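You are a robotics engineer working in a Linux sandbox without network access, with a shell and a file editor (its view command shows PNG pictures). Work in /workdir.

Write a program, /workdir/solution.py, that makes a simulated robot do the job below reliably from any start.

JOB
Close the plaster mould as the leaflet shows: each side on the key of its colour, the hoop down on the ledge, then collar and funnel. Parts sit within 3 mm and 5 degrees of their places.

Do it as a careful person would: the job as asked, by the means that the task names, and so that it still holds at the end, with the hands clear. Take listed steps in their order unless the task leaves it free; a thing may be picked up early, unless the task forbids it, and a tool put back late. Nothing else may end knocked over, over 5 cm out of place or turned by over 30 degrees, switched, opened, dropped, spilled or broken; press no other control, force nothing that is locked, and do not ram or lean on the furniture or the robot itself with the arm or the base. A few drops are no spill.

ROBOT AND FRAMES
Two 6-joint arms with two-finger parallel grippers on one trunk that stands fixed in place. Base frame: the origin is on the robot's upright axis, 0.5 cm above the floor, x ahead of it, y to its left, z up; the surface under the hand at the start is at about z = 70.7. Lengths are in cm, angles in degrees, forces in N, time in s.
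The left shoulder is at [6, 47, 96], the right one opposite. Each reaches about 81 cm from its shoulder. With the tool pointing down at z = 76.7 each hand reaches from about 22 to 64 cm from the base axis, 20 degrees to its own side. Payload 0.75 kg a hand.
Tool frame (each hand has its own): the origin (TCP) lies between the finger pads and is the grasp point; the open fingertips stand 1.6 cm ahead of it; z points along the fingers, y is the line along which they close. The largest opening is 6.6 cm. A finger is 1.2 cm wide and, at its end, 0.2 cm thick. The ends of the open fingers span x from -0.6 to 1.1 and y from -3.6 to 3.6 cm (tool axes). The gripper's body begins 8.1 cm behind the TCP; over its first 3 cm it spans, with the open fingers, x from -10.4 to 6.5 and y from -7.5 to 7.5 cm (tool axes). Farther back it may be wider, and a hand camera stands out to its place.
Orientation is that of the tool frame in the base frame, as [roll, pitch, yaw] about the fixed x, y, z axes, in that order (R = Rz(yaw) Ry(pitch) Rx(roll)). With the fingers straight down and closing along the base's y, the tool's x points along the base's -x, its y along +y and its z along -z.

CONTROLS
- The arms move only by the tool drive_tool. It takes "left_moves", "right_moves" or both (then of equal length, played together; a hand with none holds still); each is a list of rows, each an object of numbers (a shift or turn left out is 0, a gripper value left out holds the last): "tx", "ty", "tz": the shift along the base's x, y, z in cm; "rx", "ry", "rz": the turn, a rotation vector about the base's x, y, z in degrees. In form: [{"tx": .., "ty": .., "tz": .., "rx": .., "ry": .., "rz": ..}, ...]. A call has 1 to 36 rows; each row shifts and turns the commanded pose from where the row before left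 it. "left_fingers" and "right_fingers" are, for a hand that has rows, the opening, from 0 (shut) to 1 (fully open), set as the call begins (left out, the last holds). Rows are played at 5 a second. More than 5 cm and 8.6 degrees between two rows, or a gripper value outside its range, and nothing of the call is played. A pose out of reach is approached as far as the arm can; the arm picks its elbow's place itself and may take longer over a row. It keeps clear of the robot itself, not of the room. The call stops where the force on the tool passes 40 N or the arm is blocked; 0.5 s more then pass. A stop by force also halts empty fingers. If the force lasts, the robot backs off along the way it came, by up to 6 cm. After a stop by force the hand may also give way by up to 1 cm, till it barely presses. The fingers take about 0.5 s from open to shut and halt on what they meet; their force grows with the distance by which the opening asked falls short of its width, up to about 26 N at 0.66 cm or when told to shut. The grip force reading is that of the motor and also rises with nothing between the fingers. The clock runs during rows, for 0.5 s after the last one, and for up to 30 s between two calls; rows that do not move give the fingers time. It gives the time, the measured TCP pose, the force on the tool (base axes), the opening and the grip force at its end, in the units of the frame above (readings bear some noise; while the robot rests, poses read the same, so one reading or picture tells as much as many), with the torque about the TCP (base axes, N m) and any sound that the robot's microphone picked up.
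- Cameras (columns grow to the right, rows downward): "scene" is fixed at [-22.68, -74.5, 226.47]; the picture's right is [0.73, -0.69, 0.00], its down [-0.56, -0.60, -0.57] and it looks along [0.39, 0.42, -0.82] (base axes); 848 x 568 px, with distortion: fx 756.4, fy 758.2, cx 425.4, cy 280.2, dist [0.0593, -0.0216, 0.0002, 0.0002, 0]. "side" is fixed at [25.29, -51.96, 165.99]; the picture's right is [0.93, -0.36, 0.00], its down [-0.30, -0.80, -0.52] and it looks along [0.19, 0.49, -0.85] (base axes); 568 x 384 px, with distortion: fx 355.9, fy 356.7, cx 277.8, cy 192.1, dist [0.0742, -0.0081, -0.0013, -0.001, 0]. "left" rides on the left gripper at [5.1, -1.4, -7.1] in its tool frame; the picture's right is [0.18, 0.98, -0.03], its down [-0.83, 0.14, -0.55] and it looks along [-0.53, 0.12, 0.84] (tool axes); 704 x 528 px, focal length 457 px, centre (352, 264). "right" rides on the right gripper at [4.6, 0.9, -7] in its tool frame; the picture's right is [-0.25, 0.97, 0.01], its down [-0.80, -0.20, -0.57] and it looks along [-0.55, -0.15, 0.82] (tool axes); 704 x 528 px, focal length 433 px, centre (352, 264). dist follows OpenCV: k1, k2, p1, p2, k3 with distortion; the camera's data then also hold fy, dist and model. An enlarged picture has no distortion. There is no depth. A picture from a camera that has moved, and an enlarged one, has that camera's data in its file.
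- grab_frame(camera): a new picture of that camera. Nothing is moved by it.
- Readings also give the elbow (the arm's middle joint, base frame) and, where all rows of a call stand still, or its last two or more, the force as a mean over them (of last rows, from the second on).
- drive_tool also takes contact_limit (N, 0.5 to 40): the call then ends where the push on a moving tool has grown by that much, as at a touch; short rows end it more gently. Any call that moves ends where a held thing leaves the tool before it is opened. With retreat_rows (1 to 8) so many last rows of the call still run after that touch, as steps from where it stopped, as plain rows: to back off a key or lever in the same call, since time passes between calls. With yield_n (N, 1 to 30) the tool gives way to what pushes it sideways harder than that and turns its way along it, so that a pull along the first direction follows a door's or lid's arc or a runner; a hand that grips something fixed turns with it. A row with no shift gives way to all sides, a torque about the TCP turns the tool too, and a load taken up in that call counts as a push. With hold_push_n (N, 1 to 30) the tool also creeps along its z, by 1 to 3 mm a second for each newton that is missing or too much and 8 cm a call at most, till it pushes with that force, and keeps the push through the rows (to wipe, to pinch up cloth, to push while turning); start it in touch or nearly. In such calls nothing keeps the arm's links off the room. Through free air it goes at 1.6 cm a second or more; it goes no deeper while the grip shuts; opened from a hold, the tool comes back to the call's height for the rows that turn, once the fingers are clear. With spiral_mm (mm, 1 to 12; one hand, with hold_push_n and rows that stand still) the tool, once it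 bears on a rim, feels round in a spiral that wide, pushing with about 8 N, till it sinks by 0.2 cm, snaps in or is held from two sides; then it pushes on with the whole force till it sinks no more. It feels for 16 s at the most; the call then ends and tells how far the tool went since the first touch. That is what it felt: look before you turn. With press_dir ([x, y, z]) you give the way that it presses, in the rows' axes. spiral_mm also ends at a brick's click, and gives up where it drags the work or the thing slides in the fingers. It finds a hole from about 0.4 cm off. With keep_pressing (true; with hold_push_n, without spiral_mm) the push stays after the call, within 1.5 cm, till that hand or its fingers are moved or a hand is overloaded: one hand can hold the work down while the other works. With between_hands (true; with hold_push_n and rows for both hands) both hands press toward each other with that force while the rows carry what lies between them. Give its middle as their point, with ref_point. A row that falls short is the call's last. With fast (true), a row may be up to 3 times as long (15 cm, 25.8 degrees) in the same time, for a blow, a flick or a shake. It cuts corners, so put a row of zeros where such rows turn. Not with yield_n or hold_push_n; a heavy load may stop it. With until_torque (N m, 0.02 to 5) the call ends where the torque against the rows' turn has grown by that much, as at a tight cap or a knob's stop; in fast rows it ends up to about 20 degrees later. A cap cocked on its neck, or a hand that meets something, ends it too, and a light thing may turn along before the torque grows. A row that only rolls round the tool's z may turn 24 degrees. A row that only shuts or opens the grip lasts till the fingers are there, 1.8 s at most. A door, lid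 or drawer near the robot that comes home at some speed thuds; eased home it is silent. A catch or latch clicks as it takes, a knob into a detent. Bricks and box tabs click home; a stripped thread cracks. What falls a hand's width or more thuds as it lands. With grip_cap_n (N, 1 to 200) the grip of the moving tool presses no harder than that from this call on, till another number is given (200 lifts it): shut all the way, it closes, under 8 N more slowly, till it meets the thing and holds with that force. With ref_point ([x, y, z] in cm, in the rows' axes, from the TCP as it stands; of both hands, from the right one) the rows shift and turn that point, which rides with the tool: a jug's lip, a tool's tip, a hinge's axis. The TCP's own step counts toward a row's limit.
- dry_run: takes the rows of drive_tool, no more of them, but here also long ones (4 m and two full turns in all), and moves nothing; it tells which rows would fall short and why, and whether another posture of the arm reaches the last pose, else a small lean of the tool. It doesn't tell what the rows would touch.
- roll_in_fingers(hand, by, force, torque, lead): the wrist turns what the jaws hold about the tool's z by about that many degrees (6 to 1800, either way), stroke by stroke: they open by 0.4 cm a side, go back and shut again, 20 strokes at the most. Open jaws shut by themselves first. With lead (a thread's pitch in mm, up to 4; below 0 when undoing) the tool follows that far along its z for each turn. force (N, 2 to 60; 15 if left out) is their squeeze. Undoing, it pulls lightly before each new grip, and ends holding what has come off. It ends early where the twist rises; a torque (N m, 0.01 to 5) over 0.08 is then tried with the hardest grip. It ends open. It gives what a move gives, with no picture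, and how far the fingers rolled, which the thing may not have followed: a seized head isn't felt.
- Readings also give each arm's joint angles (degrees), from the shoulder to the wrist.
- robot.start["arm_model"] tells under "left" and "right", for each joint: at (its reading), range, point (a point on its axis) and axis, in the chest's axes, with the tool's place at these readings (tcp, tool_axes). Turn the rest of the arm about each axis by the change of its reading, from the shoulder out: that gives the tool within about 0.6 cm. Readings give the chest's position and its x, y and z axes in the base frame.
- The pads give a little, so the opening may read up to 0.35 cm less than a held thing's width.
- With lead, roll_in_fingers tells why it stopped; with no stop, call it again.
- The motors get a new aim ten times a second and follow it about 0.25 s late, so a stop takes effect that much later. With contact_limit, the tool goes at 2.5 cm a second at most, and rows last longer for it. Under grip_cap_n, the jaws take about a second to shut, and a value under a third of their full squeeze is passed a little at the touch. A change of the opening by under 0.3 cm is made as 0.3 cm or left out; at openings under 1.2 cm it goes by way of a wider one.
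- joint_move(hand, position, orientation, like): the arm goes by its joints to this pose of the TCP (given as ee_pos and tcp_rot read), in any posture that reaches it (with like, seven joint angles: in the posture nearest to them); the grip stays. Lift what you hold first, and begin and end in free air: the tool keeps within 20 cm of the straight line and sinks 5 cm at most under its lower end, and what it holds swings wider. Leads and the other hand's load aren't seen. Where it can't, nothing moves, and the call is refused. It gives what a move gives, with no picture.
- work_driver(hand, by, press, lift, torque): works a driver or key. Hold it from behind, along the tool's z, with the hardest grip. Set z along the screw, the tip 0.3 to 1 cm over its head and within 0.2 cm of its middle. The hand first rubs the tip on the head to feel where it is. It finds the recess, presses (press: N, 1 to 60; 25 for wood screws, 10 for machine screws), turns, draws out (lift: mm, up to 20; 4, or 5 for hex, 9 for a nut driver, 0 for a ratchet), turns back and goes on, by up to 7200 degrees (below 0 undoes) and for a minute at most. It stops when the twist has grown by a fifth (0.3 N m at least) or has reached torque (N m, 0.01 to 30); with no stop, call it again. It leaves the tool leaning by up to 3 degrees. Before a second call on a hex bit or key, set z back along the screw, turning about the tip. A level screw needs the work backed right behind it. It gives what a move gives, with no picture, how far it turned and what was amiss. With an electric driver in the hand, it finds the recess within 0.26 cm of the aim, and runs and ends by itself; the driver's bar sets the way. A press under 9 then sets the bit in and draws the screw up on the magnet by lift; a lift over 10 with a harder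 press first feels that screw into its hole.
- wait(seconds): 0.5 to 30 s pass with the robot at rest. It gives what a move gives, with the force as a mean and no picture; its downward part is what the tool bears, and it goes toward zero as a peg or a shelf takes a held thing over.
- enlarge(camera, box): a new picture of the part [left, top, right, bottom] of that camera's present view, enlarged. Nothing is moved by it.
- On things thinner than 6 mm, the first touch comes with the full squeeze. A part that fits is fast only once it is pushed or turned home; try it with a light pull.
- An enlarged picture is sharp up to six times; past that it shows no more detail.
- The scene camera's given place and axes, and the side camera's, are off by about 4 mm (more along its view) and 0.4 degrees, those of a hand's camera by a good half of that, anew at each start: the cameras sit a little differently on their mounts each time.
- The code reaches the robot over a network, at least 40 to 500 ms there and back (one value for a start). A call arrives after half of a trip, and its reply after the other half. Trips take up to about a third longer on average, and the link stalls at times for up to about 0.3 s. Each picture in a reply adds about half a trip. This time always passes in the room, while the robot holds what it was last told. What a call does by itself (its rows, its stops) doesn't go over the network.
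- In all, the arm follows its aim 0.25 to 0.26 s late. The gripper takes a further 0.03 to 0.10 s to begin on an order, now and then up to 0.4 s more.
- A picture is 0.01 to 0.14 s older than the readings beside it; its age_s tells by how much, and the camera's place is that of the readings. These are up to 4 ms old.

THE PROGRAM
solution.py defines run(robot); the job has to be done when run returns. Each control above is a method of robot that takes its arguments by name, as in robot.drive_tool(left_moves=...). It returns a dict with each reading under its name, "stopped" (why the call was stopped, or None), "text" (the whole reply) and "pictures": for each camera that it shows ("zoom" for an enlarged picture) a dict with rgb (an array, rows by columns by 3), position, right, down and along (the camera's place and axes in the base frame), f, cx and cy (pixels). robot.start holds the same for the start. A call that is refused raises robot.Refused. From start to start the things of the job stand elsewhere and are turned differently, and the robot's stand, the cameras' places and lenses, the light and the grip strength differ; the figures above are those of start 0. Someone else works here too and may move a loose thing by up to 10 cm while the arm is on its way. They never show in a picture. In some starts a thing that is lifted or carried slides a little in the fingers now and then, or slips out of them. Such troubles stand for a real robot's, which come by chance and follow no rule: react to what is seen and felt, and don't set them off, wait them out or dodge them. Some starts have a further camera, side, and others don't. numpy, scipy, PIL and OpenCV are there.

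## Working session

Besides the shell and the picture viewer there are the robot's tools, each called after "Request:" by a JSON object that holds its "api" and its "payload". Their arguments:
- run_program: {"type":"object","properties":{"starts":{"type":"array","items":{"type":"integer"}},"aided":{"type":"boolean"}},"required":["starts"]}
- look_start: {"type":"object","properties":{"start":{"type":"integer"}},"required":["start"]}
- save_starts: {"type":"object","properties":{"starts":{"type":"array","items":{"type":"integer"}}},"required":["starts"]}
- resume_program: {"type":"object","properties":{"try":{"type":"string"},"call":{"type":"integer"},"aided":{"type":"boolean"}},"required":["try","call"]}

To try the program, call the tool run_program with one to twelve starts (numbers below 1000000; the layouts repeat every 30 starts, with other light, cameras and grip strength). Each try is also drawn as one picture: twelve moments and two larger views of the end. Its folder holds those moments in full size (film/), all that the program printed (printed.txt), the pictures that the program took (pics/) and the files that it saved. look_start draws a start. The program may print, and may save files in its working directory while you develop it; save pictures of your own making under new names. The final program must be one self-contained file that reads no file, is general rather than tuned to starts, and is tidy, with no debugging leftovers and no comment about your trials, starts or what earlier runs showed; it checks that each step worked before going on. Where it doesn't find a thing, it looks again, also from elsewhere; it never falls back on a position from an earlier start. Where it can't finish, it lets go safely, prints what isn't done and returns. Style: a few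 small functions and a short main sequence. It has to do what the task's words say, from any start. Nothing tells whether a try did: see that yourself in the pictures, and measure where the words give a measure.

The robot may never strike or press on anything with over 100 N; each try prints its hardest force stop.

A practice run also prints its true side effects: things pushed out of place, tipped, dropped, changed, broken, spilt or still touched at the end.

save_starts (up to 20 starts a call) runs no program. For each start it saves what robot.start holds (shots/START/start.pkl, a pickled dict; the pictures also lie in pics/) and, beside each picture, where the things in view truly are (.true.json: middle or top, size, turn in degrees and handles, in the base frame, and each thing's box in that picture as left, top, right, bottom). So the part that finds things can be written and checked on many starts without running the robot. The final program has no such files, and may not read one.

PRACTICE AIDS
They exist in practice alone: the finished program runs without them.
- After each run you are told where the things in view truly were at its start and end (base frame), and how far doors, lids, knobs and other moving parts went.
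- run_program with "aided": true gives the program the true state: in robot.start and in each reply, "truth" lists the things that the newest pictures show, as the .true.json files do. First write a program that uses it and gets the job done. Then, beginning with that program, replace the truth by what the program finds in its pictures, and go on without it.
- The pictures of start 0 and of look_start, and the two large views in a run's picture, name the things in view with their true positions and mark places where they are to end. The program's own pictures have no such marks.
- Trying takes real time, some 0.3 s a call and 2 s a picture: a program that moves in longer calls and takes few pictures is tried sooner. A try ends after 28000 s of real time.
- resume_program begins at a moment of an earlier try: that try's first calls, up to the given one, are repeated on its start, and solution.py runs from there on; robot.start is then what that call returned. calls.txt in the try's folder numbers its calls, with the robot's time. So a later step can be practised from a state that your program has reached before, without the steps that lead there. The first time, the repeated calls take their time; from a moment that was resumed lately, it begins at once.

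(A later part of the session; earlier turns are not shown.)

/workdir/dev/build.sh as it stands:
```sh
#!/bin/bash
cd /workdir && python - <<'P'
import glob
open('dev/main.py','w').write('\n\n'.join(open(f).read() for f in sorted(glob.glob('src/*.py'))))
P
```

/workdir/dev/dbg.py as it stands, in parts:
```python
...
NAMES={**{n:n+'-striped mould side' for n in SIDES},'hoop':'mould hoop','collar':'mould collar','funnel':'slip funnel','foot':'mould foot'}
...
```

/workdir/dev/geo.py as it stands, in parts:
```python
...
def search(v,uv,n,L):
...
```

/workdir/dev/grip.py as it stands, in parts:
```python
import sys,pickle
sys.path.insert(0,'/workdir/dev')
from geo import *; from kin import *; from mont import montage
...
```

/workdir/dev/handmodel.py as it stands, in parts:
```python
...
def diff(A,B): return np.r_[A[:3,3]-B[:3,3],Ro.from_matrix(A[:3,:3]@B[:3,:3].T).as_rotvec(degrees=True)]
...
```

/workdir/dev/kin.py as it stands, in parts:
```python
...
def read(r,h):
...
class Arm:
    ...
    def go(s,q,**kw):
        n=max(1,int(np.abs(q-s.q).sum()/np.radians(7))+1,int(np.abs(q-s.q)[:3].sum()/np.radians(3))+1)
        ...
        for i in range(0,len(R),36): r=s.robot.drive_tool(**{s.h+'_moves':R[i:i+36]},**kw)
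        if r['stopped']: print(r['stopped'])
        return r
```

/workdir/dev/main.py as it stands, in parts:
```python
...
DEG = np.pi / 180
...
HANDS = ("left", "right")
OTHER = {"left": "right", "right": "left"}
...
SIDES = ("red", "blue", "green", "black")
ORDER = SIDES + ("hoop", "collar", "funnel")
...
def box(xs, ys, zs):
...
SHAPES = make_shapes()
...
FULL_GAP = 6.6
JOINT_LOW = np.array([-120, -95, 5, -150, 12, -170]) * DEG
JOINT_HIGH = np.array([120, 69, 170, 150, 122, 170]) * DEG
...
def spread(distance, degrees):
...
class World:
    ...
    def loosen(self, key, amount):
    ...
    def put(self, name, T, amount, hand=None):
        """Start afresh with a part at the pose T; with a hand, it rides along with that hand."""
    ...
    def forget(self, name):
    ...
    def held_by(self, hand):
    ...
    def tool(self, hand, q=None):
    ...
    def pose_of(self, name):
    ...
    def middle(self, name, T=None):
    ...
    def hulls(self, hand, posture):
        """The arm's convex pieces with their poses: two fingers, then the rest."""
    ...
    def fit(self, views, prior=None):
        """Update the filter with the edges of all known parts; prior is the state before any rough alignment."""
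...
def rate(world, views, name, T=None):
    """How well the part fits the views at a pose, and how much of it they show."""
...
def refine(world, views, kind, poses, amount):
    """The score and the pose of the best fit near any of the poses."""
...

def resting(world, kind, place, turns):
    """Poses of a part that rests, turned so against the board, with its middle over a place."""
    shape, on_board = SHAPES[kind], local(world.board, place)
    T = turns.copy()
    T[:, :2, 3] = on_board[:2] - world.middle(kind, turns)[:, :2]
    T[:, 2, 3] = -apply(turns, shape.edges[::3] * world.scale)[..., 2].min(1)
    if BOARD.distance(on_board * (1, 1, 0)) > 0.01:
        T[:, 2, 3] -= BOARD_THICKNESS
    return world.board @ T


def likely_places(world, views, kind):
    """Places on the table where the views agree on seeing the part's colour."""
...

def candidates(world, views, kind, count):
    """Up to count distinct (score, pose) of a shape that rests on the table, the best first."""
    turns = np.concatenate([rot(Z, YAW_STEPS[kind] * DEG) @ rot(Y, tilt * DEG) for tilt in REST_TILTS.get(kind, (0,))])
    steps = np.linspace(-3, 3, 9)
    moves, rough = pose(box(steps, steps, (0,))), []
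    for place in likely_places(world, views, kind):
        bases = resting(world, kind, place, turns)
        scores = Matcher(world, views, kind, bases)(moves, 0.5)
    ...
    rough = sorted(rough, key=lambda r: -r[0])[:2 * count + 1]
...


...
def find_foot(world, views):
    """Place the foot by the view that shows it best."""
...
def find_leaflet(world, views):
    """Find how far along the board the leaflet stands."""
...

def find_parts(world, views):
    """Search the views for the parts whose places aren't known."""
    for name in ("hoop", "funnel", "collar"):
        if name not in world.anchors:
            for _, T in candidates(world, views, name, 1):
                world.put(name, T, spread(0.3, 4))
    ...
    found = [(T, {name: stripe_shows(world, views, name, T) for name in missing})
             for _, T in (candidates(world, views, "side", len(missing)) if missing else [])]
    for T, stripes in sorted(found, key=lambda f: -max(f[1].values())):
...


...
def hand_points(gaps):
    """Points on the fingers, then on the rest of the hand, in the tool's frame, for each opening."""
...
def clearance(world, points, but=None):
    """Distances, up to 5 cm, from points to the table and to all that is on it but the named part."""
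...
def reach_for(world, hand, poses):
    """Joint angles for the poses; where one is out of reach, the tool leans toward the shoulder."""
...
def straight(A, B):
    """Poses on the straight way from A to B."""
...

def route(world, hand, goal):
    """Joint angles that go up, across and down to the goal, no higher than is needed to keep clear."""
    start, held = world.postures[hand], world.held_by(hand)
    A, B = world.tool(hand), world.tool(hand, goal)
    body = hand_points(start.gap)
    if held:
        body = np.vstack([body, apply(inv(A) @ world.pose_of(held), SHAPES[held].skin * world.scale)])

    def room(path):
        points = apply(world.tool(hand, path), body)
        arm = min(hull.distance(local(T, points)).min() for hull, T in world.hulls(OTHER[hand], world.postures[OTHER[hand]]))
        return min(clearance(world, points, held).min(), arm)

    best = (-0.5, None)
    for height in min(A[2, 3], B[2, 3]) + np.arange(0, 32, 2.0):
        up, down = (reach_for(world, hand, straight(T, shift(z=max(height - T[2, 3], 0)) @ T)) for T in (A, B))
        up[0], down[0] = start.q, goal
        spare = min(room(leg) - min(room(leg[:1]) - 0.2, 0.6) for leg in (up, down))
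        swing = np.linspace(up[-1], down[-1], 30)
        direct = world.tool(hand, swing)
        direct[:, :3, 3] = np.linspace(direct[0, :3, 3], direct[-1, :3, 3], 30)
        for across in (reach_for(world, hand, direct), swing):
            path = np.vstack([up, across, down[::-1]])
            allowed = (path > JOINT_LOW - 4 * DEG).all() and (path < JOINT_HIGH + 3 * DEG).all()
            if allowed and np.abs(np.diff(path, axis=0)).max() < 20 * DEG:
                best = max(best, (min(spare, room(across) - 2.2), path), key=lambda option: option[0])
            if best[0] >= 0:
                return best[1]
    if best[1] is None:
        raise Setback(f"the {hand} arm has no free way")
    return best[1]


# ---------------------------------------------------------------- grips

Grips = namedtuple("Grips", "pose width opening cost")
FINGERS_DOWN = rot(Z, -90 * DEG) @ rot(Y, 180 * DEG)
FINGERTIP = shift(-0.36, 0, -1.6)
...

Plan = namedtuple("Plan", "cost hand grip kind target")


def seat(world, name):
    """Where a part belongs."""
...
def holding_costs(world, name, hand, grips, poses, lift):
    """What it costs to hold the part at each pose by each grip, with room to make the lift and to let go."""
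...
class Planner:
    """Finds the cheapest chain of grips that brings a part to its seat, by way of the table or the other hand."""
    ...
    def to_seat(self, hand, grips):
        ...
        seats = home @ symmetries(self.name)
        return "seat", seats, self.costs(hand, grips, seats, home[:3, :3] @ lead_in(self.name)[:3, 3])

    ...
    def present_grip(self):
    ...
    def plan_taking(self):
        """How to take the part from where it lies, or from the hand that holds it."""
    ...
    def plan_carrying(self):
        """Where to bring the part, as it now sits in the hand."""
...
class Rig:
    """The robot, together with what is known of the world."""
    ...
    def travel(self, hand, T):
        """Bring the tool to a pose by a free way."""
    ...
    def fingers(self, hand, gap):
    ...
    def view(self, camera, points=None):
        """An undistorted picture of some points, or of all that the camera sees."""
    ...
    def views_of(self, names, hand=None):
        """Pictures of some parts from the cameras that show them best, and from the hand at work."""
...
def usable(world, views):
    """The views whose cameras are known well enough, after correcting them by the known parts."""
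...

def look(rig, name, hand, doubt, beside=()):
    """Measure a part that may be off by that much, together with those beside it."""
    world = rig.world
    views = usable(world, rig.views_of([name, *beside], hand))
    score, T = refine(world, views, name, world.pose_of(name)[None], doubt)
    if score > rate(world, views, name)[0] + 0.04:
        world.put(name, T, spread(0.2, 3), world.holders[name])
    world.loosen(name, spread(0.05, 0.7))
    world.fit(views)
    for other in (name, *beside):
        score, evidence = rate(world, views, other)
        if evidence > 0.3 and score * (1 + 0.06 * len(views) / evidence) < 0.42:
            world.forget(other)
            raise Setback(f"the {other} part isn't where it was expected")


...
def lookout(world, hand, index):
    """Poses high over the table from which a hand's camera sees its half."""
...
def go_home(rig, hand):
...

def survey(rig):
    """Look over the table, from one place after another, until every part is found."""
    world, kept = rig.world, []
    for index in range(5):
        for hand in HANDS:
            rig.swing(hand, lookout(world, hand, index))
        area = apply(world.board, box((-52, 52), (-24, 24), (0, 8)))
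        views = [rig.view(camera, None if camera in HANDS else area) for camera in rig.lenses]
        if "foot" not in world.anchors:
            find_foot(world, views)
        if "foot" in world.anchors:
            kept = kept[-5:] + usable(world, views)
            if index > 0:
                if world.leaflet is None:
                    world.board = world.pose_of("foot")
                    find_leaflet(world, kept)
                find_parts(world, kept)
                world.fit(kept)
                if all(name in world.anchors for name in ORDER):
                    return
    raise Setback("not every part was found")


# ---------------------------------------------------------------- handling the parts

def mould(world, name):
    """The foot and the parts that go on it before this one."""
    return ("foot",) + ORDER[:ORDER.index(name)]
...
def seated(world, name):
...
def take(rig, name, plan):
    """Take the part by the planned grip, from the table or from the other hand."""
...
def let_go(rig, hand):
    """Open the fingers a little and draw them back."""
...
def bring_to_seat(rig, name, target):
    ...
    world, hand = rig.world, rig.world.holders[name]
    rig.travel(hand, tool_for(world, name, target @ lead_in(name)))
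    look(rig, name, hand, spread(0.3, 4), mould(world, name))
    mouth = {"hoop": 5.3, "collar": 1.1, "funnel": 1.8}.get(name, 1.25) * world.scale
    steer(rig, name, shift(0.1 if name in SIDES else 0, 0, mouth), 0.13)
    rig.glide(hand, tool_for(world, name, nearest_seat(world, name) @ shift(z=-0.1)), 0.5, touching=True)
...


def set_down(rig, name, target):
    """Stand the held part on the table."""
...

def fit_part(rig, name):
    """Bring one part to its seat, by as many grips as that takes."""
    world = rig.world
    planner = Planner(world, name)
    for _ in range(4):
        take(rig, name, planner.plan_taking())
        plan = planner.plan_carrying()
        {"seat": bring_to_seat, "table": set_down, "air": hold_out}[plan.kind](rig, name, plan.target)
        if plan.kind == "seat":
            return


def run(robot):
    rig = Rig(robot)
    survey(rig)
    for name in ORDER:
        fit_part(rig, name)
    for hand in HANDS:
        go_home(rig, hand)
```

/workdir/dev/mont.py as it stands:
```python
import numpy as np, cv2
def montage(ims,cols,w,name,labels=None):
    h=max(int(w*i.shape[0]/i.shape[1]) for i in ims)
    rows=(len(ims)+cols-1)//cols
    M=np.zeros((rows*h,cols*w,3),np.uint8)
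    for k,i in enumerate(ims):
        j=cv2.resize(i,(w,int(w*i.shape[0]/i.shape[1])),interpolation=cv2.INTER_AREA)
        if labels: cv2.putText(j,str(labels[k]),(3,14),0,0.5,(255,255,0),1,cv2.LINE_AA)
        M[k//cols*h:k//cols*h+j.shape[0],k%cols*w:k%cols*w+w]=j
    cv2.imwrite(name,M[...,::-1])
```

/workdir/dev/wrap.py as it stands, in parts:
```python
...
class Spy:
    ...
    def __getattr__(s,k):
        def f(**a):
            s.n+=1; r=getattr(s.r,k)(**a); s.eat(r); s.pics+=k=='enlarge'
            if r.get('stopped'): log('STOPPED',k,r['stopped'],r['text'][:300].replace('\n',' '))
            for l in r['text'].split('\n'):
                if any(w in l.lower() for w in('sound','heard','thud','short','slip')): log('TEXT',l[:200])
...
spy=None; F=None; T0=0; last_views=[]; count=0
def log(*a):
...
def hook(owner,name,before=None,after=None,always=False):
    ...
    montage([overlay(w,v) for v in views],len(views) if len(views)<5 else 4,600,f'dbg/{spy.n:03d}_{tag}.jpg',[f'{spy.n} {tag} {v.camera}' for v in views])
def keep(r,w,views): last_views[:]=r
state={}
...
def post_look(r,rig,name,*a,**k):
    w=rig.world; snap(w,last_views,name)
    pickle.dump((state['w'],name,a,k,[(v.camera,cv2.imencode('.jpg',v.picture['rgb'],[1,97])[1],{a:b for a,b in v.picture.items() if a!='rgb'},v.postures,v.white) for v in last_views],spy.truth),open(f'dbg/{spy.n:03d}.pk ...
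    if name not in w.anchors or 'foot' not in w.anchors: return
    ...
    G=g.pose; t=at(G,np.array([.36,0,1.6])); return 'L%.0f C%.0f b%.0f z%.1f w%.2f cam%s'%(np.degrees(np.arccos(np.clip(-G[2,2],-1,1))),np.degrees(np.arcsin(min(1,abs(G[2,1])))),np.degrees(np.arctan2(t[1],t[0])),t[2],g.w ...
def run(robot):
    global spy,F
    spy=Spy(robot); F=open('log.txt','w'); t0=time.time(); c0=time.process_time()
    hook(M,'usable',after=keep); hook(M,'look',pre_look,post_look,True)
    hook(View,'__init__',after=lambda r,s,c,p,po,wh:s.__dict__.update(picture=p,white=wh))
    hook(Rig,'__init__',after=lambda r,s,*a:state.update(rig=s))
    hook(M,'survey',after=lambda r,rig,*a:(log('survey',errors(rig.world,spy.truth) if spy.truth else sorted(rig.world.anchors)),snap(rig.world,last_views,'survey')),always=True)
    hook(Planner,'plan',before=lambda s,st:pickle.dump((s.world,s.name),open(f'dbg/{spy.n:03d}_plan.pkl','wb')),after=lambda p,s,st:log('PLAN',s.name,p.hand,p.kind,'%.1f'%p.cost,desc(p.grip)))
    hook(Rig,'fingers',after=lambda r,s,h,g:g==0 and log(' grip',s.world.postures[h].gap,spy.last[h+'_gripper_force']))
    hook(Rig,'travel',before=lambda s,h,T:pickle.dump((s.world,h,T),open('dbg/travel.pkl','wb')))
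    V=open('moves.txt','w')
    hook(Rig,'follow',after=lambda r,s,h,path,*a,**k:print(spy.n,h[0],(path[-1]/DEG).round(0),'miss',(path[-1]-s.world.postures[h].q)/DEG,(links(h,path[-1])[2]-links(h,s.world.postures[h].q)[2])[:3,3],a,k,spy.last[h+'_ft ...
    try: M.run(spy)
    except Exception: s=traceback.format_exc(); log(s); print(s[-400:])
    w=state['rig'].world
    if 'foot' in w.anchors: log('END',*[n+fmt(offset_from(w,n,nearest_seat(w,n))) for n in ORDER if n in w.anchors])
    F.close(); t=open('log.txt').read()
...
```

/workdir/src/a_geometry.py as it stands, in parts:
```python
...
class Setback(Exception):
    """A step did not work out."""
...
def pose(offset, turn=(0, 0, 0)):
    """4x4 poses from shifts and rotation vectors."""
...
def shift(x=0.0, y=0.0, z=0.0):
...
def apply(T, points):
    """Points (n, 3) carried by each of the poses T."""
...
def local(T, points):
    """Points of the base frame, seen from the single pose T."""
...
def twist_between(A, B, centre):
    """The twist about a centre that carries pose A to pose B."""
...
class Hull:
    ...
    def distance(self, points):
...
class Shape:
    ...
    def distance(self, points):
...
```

View /workdir/v/a.jpg

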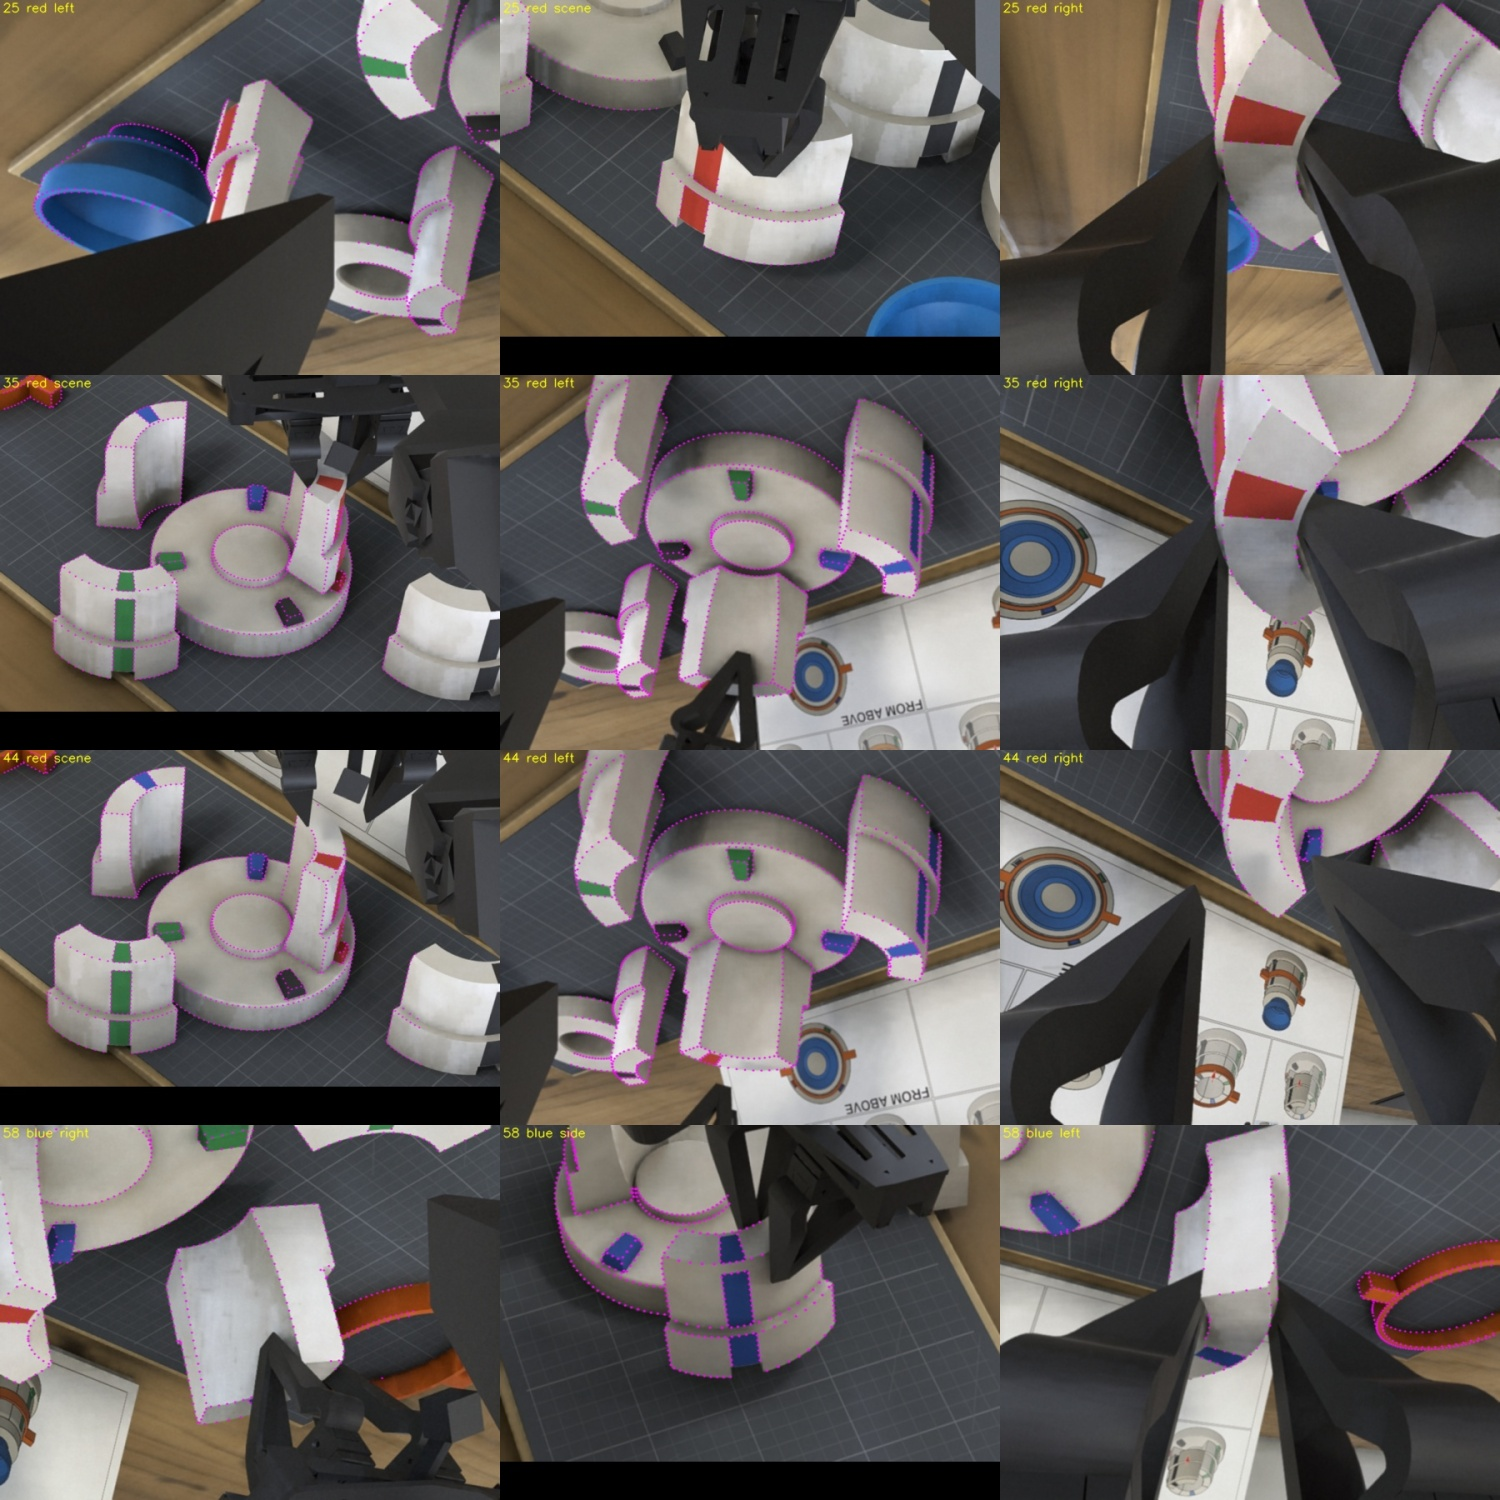

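```bash
cd /workdir && cat > dev/ed.py <<'EOF'
import glob
def sub(old,new,count=1):
    hits=[f for f in glob.glob('/workdir/src/*.py') if old in open(f).read()]
    n=sum(open(f).read().count(old) for f in hits)
    assert n==count or (count==0 and n),(n,old)
    for f in hits: s=open(f).read(); open(f,'w').write(s.replace(old,new))
def redef(src,name=None):
    """replace a top-level def/class or a method by name"""
    import re
    src=src.strip('\n'); head=re.search(r'^( *)(def|class) (\w+)',src,re.M) if name is None else None
    pat=re.compile(r'^(%s)(def|class) %s\b'%(head.group(1) if head else ' *',name or head.group(3)),re.M)
    hits=[(f,m) for f in glob.glob('/workdir/src/*.py') for m in pat.finditer(open(f).read())]
    assert len(hits)==1,(len(hits),src[:60])
    f,m=hits[0]; s=open(f).read(); e=re.compile(r'\n\n+(?= {0,%d}\S)|\n*\Z'%len(m.group(1))).search(s,m.end())
    open(f,'w').write(s[:m.start()]+src+s[e.start():] if src else s[:m.start()]+s[e.end():])
EOF
python - <<'EOF'
import sys; sys.path.insert(0,'/workdir/dev')
from ed import *
redef('''
def route(world, hand, goal):
    """Joint angles that go up, across and down to the goal, no higher than is needed to keep clear."""
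    start, held = world.postures[hand], world.held_by(hand)
    A, B = world.tool(hand), world.tool(hand, goal)
    body, other_arm = hand_points(start.gap), world.hulls(OTHER[hand], world.postures[OTHER[hand]])
    if held:
        body = np.vstack([body, apply(inv(A) @ world.pose_of(held), SHAPES[held].skin * world.scale)])

    def room(path):
        points = apply(world.tool(hand, path), body)
        gaps = [hull.distance(local(T, points)) for hull, T in other_arm]
        return np.min(gaps + [clearance(world, points, held)], axis=(0, 2))

    best = (-0.5, None)
    for height in min(A[2, 3], B[2, 3]) + np.arange(0, 32, 1.5):
        up, down = (reach_for(world, hand, straight(T, shift(z=max(height - T[2, 3], 0)) @ T)) for T in (A, B))
        up[0], down[0] = start.q, goal
        spare = min(leg.min() - min(leg[0] - 0.25, 0.6) for leg in (room(up), room(down)))
        swing = np.linspace(up[-1], down[-1], 40)
        direct = world.tool(hand, swing)
        direct[:, :3, 3] = np.linspace(direct[0, :3, 3], direct[-1, :3, 3], 40)
        covered = np.linspace(0, norm(twist_between(direct[0], direct[-1], direct[0, :3, 3]) / spread(1, 10)), 40)
        for across in (reach_for(world, hand, direct), swing):
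            path = np.vstack([up, across, down[::-1]])
            allowed = (path > JOINT_LOW - 4 * DEG).all() and (path < JOINT_HIGH + 3 * DEG).all()
            if allowed and np.abs(np.diff(path, axis=0)).max() < 20 * DEG:
                have = room(across)
                ends = np.maximum(have[[0, -1]] - 0.3, min(0.25 * covered[-1] - 1, 1.2))
                need = np.minimum(np.minimum(ends[0] + 0.1 * covered, ends[1] + 0.1 * covered[::-1]), 2.0)
                best = max(best, (min(spare, (have - need).min()), path), key=lambda option: option[0])
            if best[0] >= 0:
                return best[1]
    if best[1] is None:
        raise Setback(f"the {hand} arm has no free way")
    return best[1]
''')
redef('''
def lead_in(world, name):
    """Where a part waits, seen from its seat, before it is lowered."""
    if name not in SIDES:
        return shift(z=MOUTH[name] * world.scale + 1.2)
    options = np.array([shift(out, 0, 2.5) for out in (2.2, 1.7, 1.2, 0.7)])
    room = clearance(world, apply(seat(world, name) @ options, SHAPES[name].skin * world.scale), name).min(1)
    return options[np.minimum(room, 1.3).argmax()]
''')
sub('''kind target")
''','''kind target")
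MOUTH = {**dict.fromkeys(SIDES, 1.3), "hoop": 5.2, "collar": 1.1, "funnel": 1.8}
''')
sub("lead_in(self.name)","lead_in(self.world, self.name)")
sub("""target @ lead_in(name)))""","""target @ lead_in(world, name)))""")
sub("""    mouth = {"hoop": 5.3, "collar": 1.1, "funnel": 1.8}.get(name, 1.25) * world.scale
""","")
sub("0, 0, mouth), 0.13)","0, 0, MOUTH[name] * world.scale), 0.13)")
redef('''
def survey(rig):
    """Look over the table, from one place after another, until every part is found."""
    world, kept = rig.world, []
    for index in range(5):
        for hand in HANDS:
            if rig.aim[hand] is not None and world.leaflet is not None:
                rig.travel(hand, lookout(world, hand, index))
                rig.fingers(hand, FULL_GAP)
            rig.swing(hand, lookout(world, hand, index))
        area = apply(world.board, box((-52, 52), (-24, 24), (0, 8)))
        views = [rig.view(camera, None if camera in HANDS else area) for camera in rig.lenses]
        if world.leaflet is None and "foot" not in world.anchors:
            find_foot(world, views)
        if world.anchors:
            kept = kept[-5:] + usable(world, views)
        if kept and index > 0:
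            if world.leaflet is None:
                world.board = world.pose_of("foot")
                find_leaflet(world, kept)
            recheck(world, kept)
            find_parts(world, kept, any_way_up=index > 1)
            world.fit(kept)
            if len(world.anchors) == 1 + len(ORDER):
                return
    raise Setback("not every part was found")
''')
sub('''def look(rig, name, hand, doubt, beside=()):
    """Measure a part that may be off by that much, together with those beside it."""
    world = rig.world
    views = usable(world, rig.views_of([name, *beside], hand))
    score, T = refine(world, views, name, world.pose_of(name)[None], doubt)
    if score > rate(world, views, name)[0] + 0.04:
        world.put(name, T, spread(0.2, 3), world.holders[name])
    world.loosen(name, spread(0.05, 0.7))
    world.fit(views)
    for other in (name, *beside):
        score, evidence = rate(world, views, other)
        if evidence > 0.3 and score * (1 + 0.06 * len(views) / evidence) < 0.42:
            world.forget(other)
            raise Setback(f"the {other} part isn't where it was expected")
''','''def catch_up(world, views, name, doubt):
    """Follow a part that may have moved by that much."""
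    score, T = refine(world, views, name, world.pose_of(name)[None], doubt)
    if score > rate(world, views, name)[0] + 0.04:
        world.put(name, T, spread(0.2, 3), world.holders[name])
    world.loosen(name, spread(0.05, 0.7))


def astray(world, views, name):
    """Whether the views show that the part isn't at its pose."""
    score, evidence = rate(world, views, name)
    return evidence > 0.3 and score * (1 + 0.06 * len(views) / evidence) < 0.5


def recheck(world, views):
    """Follow the parts that have shifted, and forget those that are gone from their places."""
    for name in list(world.anchors):
        catch_up(world, views, name, spread(0.5, 5))
    for name in [name for name in world.anchors if astray(world, views, name)]:
        world.forget(name)


def look(rig, name, hand, doubt, beside=()):
    """Measure a part that may be off by that much, together with those beside it."""
    world = rig.world
    views = usable(world, rig.views_of([name, *beside], hand))
    catch_up(world, views, name, doubt)
    world.fit(views)
    for other in (name, *beside):
        if astray(world, views, other):
            catch_up(world, views, other, spread(1.2, 15))
            world.fit(views)
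        if astray(world, views, other):
            raise Setback(f"the {other} part isn't where it was expected")
''')
redef('''
def resting(world, kind, place, turns):
    """Poses of a part that rests, turned so against the board, with its middle over a place."""
    poses = world.board @ turns
    poses[:, :3, 3] += (*place[:2], world.board[2, 3] + 26) - world.middle(kind, poses)
    for _ in range(14):
        poses[:, 2, 3] -= clearance(world, apply(poses, SHAPES[kind].skin * world.scale), kind).min(1)
    return poses
''')
sub('''def candidates(world, views, kind, count):''','''def candidates(world, views, kind, count, any_way_up=False):''')
sub('''    steps = np.linspace(-3, 3, 9)
    moves, rough = pose(box(steps, steps, (0,))), []
    for place in likely_places(world, views, kind):
''','''    places = likely_places(world, views, kind)
    if any_way_up and kind != "foot":
        random_turns = Rotation.random(700 if kind == "side" else 150, random_state=0).as_rotvec()
        turns, places = np.vstack([turns, pose((0, 0, 0), random_turns)]), places[:4 * count]
    steps = np.linspace(-3, 3, 9)
    moves, rough = pose(box(steps, steps, (0,))), []
    for place in places:
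''')
sub('''def find_parts(world, views):''','''def find_parts(world, views, any_way_up):''')
sub('''    for name in ("hoop", "funnel", "collar"):''','''    for name in ("foot", "hoop", "funnel", "collar"):''')
sub("candidates(world, views, name, 1):","candidates(world, views, name, 1, any_way_up):")
sub('''"side", len(missing)) if''','''"side", len(missing), any_way_up) if''')
redef('''
def fit_part(rig, name):
    """Bring one part to its seat, by as many grips as that takes."""
    world = rig.world
    planner = Planner(world, name)
    for _ in range(5):
        take(rig, name, planner.plan_taking())
        plan = planner.plan_carrying()
        {"seat": bring_to_seat, "table": set_down, "air": hold_out}[plan.kind](rig, name, plan.target)
        if plan.kind == "seat":
            return
    raise Setback(f"the {name} part gets no nearer to its seat")


def free_hands(rig):
    """Put down what the hands still hold, and draw them back."""
    world = rig.world
    for hand in sorted(HANDS, key=lambda hand: bool(world.held_by(hand))):
        name = world.held_by(hand)
        if name and world.postures[hand].gap < 0.08:
            world.forget(name)
        elif name:
            set_down(rig, name, nearest_rest(world, name))
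            continue
        if world.postures[hand].gap < FULL_GAP - 1:
            let_go(rig, hand)


def nearest_rest(world, name):
    """The nearest free place on the table for a held part, turned as it is."""
    turn = inv(world.board) @ world.pose_of(name)
    options = np.vstack([resting(world, name, world.middle(name) + step, turn[None])
                         for step in sorted(box((-14, -7, 0), range(-24, 25, 6), (0,)), key=norm)])
    hand = world.holders[name]
    costs = holding_costs(world, name, hand, Planner(world, name).present_grip(), options, (0, 0, 3))[:, 0]
    return options[(costs + 2 * options[:, 2, 3] + 0.2 * np.arange(len(options))).argmin()]


def undone(world):
    """The parts that aren't seen to be in their seats, in their order."""
    return [name for name in ORDER if not ({"foot", name} <= world.anchors.keys() and seated(world, name))]


def close_mould(rig):
    survey(rig)
    for _ in range(2 * len(ORDER)):
        if undone(rig.world):
            fit_part(rig, undone(rig.world)[0])
    for hand in HANDS:
        go_home(rig, hand)
    look(rig, "funnel", None, spread(0.2, 3), mould(rig.world, "funnel"))
''')
redef('''
def run(robot):
    rig = Rig(robot)
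    for _ in range(4):
        try:
            close_mould(rig)
        except Setback:
            free_hands(rig)
            continue
        if not undone(rig.world):
            return
    print("Not in place:", ", ".join(undone(rig.world)))
''')
EOF
python - <<'EOF'
p='/workdir/dev/wrap.py'; s=open(p).read()
s=s.replace("    try: M.run(spy)","""    moves=[]; f0=Rig.follow
    def follow(s,h,path,*a,**k):
        b=(h,s.aim[h],s.world.postures[h].q); f0(s,h,path,*a,**k); moves.append((*b,s.aim[h],s.world.postures[h].q,path,s.world.held_by(h),a,k))
    follow.orig=f0.orig; Rig.follow=follow
    try: M.run(spy)""").replace("    w=state['rig'].world\n","    w=state['rig'].world; pickle.dump(moves,open('moves.pkl','wb'))\n")
s=s.replace("def keep(r,w,views): last_views[:]=r","""def pack(views): return [(v.camera,cv2.imencode('.jpg',v.picture['rgb'],[1,97])[1],{a:b for a,b in v.picture.items() if a!='rgb'},v.postures,v.white) for v in views]
def keep(r,w,views): last_views[:]=r; state['all']=views""").replace("[(v.camera,cv2.imencode('.jpg',v.picture['rgb'],[1,97])[1],{a:b for a,b in v.picture.items() if a!='rgb'},v.postures,v.white) for v in last_views],spy","pack(state['all']),spy")
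s=s.replace("    V=open(","    os.makedirs('dbg',exist_ok=True); hook(M,'recheck',before=lambda w,v:pickle.dump((w,pack(v),spy.truth),open(f'dbg/{spy.n:03d}_survey.pkl','wb')),after=lambda r,w,v:log('recheck missing',[n for n in NAMES if n not in w.anchors]))\n    V=open(")
s=s.replace("r['stopped'],r['text'][:300].replace('\\n',' '))","r['stopped'])")
open(p,'w').write(s)
EOF
dev/build.sh; python -c "
import sys; sys.path.insert(0,'dev'); import wrap"; df -h /workdir | tail -1; du -sh runs/011_start13
```

```text
/dev/vda        252G  2.7G   79G   4% /
30M	runs/011_start13
```

Request:
{"api": "run_program", "payload": {"starts": [13,24], "aided": true}}

```text
start 13: the program ran to its end; ended at 448 s after 316 calls; force stops 0; side effects: none; picture: runs/012_start13/film.png
truly, at the start (base frame, cm): red-striped mould side middle [36.3, -17.7, 76.8], turned -153.0 degrees; blue-striped mould side middle [47.1, 6.4, 76.8], turned 80.0 degrees; green-striped mould side middle [34.5, -1.6, 76.8], turned -150.0 degrees; black-striped mould side middle [47.5, -19.2, 76.8], turned -151.0 degrees; mould hoop middle [50.5, 26.5, 73.6], turned 4.0 degrees; mould collar middle [49.1, -29.6, 74.0], turned 127.0 degrees; slip funnel middle [34.8, -30.2, 75.5], turned -121.0 degrees; mould foot middle [45.8, -4.2, 74.4], turned -95.0 degrees; grey project board middle [45.8, -4.2, 72.3], turned -95.0 degrees; leaflet middle [70.1, -4.7, 85.0], turned -96.0 degrees
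truly, at the end (base frame, cm): red-striped mould side middle [48.5, -7.3, 79.2], turned -51.0 degrees; blue-striped mould side middle [48.9, -1.7, 79.2], turned 39.0 degrees; green-striped mould side middle [43.3, -1.1, 79.2], turned 130.0 degrees; black-striped mould side middle [42.8, -6.8, 79.2], turned -140.0 degrees; mould hoop middle [45.9, -4.3, 79.3], turned -5.0 degrees; mould collar middle [45.8, -4.2, 83.8], turned 127.0 degrees; slip funnel middle [45.8, -4.2, 86.4], turned -10.0 degrees
truly, parts that move: left desk unit top drawer slides from 0 (shut) to 313 (open) mm: 0 at the start, 0 to 0 on the way, 0 at the end; left desk unit second drawer slides from 0 (shut) to 313 (open) mm: 0 at the start, 0 to 0 on the way, 0 at the end
  ~~~~^^^^^^^^^^^^^^^^^^^^
  File "/workdir/dev/main.py", line 598, in rate
    matcher = Matcher(world, views, name, (world.pose_of(name) if T is None else T)[None])
                                           ~~~~~~~~~~~~~^^^^^^
  File "/workdir/dev/main.py", line 459, in pose_of
    T = self.anchors[name] @ nudge(self.error(name), SHAPES[name].centre)
        ~~~~~~~~~~~~^^^^^^
KeyError: 'foot'

calls 316 pics 167 real 630 cpu 194 setbacks 2

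start 24: the program ran to its end; ended at 466 s after 337 calls; force stops 0; side effects: none; picture: runs/012_start24/film.png
truly, at the start (base frame, cm): red-striped mould side middle [43.4, -19.5, 77.1], turned -160.0 degrees; blue-striped mould side middle [39.3, 3.1, 77.1], turned 160.0 degrees; green-striped mould side middle [49.7, 16.9, 77.1], turned -159.0 degrees; black-striped mould side middle [52.4, -12.3, 77.1], turned -84.0 degrees; mould hoop middle [55.8, 33.6, 73.9], turned 8.0 degrees; mould collar middle [54.5, -25.8, 74.3], turned -29.0 degrees; slip funnel middle [40.0, -35.6, 75.8], turned -144.0 degrees; mould foot middle [49.5, 0.1, 74.7], turned -91.0 degrees; grey project board middle [49.5, 0.1, 72.5], turned -91.0 degrees; middle desk unit top drawer middle [39.6, 0.7, 61.1], slid to 4.74 (shut 0.0, open 31.3)
truly, at the end (base frame, cm): red-striped mould side middle [52.5, -2.9, 79.6], turned -47.0 degrees; blue-striped mould side middle [52.5, 2.9, 79.6], turned 44.0 degrees; green-striped mould side middle [46.7, 3.0, 79.6], turned 134.0 degrees; black-striped mould side middle [46.6, -2.8, 79.6], turned -137.0 degrees; mould hoop middle [49.6, 0.1, 79.7], turned -1.0 degrees; mould collar middle [49.5, 0.0, 84.2], turned -42.0 degrees; slip funnel middle [49.4, 0.1, 86.9], turned 150.0 degrees; mould foot middle [49.5, 0.1, 74.7], turned -91.0 degrees; grey project board middle [49.5, 0.1, 72.5], turned -91.0 degrees
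truly, parts that move: middle desk unit top drawer slides from 0 (shut) to 313 (open) mm: 47.4 at the start, 47.4 to 47.4 on the way, 47.4 at the end; middle desk unit third drawer slides from 0 (shut) to 313 (open) mm: 41.8 at the start, 41.8 to 41.8 on the way, 41.8 at the end; middle desk unit fourth drawer slides from 0 (shut) to 313 (open) mm: 0 at the start, 0 to 0 on the way, 0 at the end; left desk unit third drawer slides from 0 (shut) to 313 (open) mm: 48.7 at the start, 48.7 to 48.7 on the way, 48.7 at the end
calls 337 pics 183 real 608 cpu 92 setbacks 0
```

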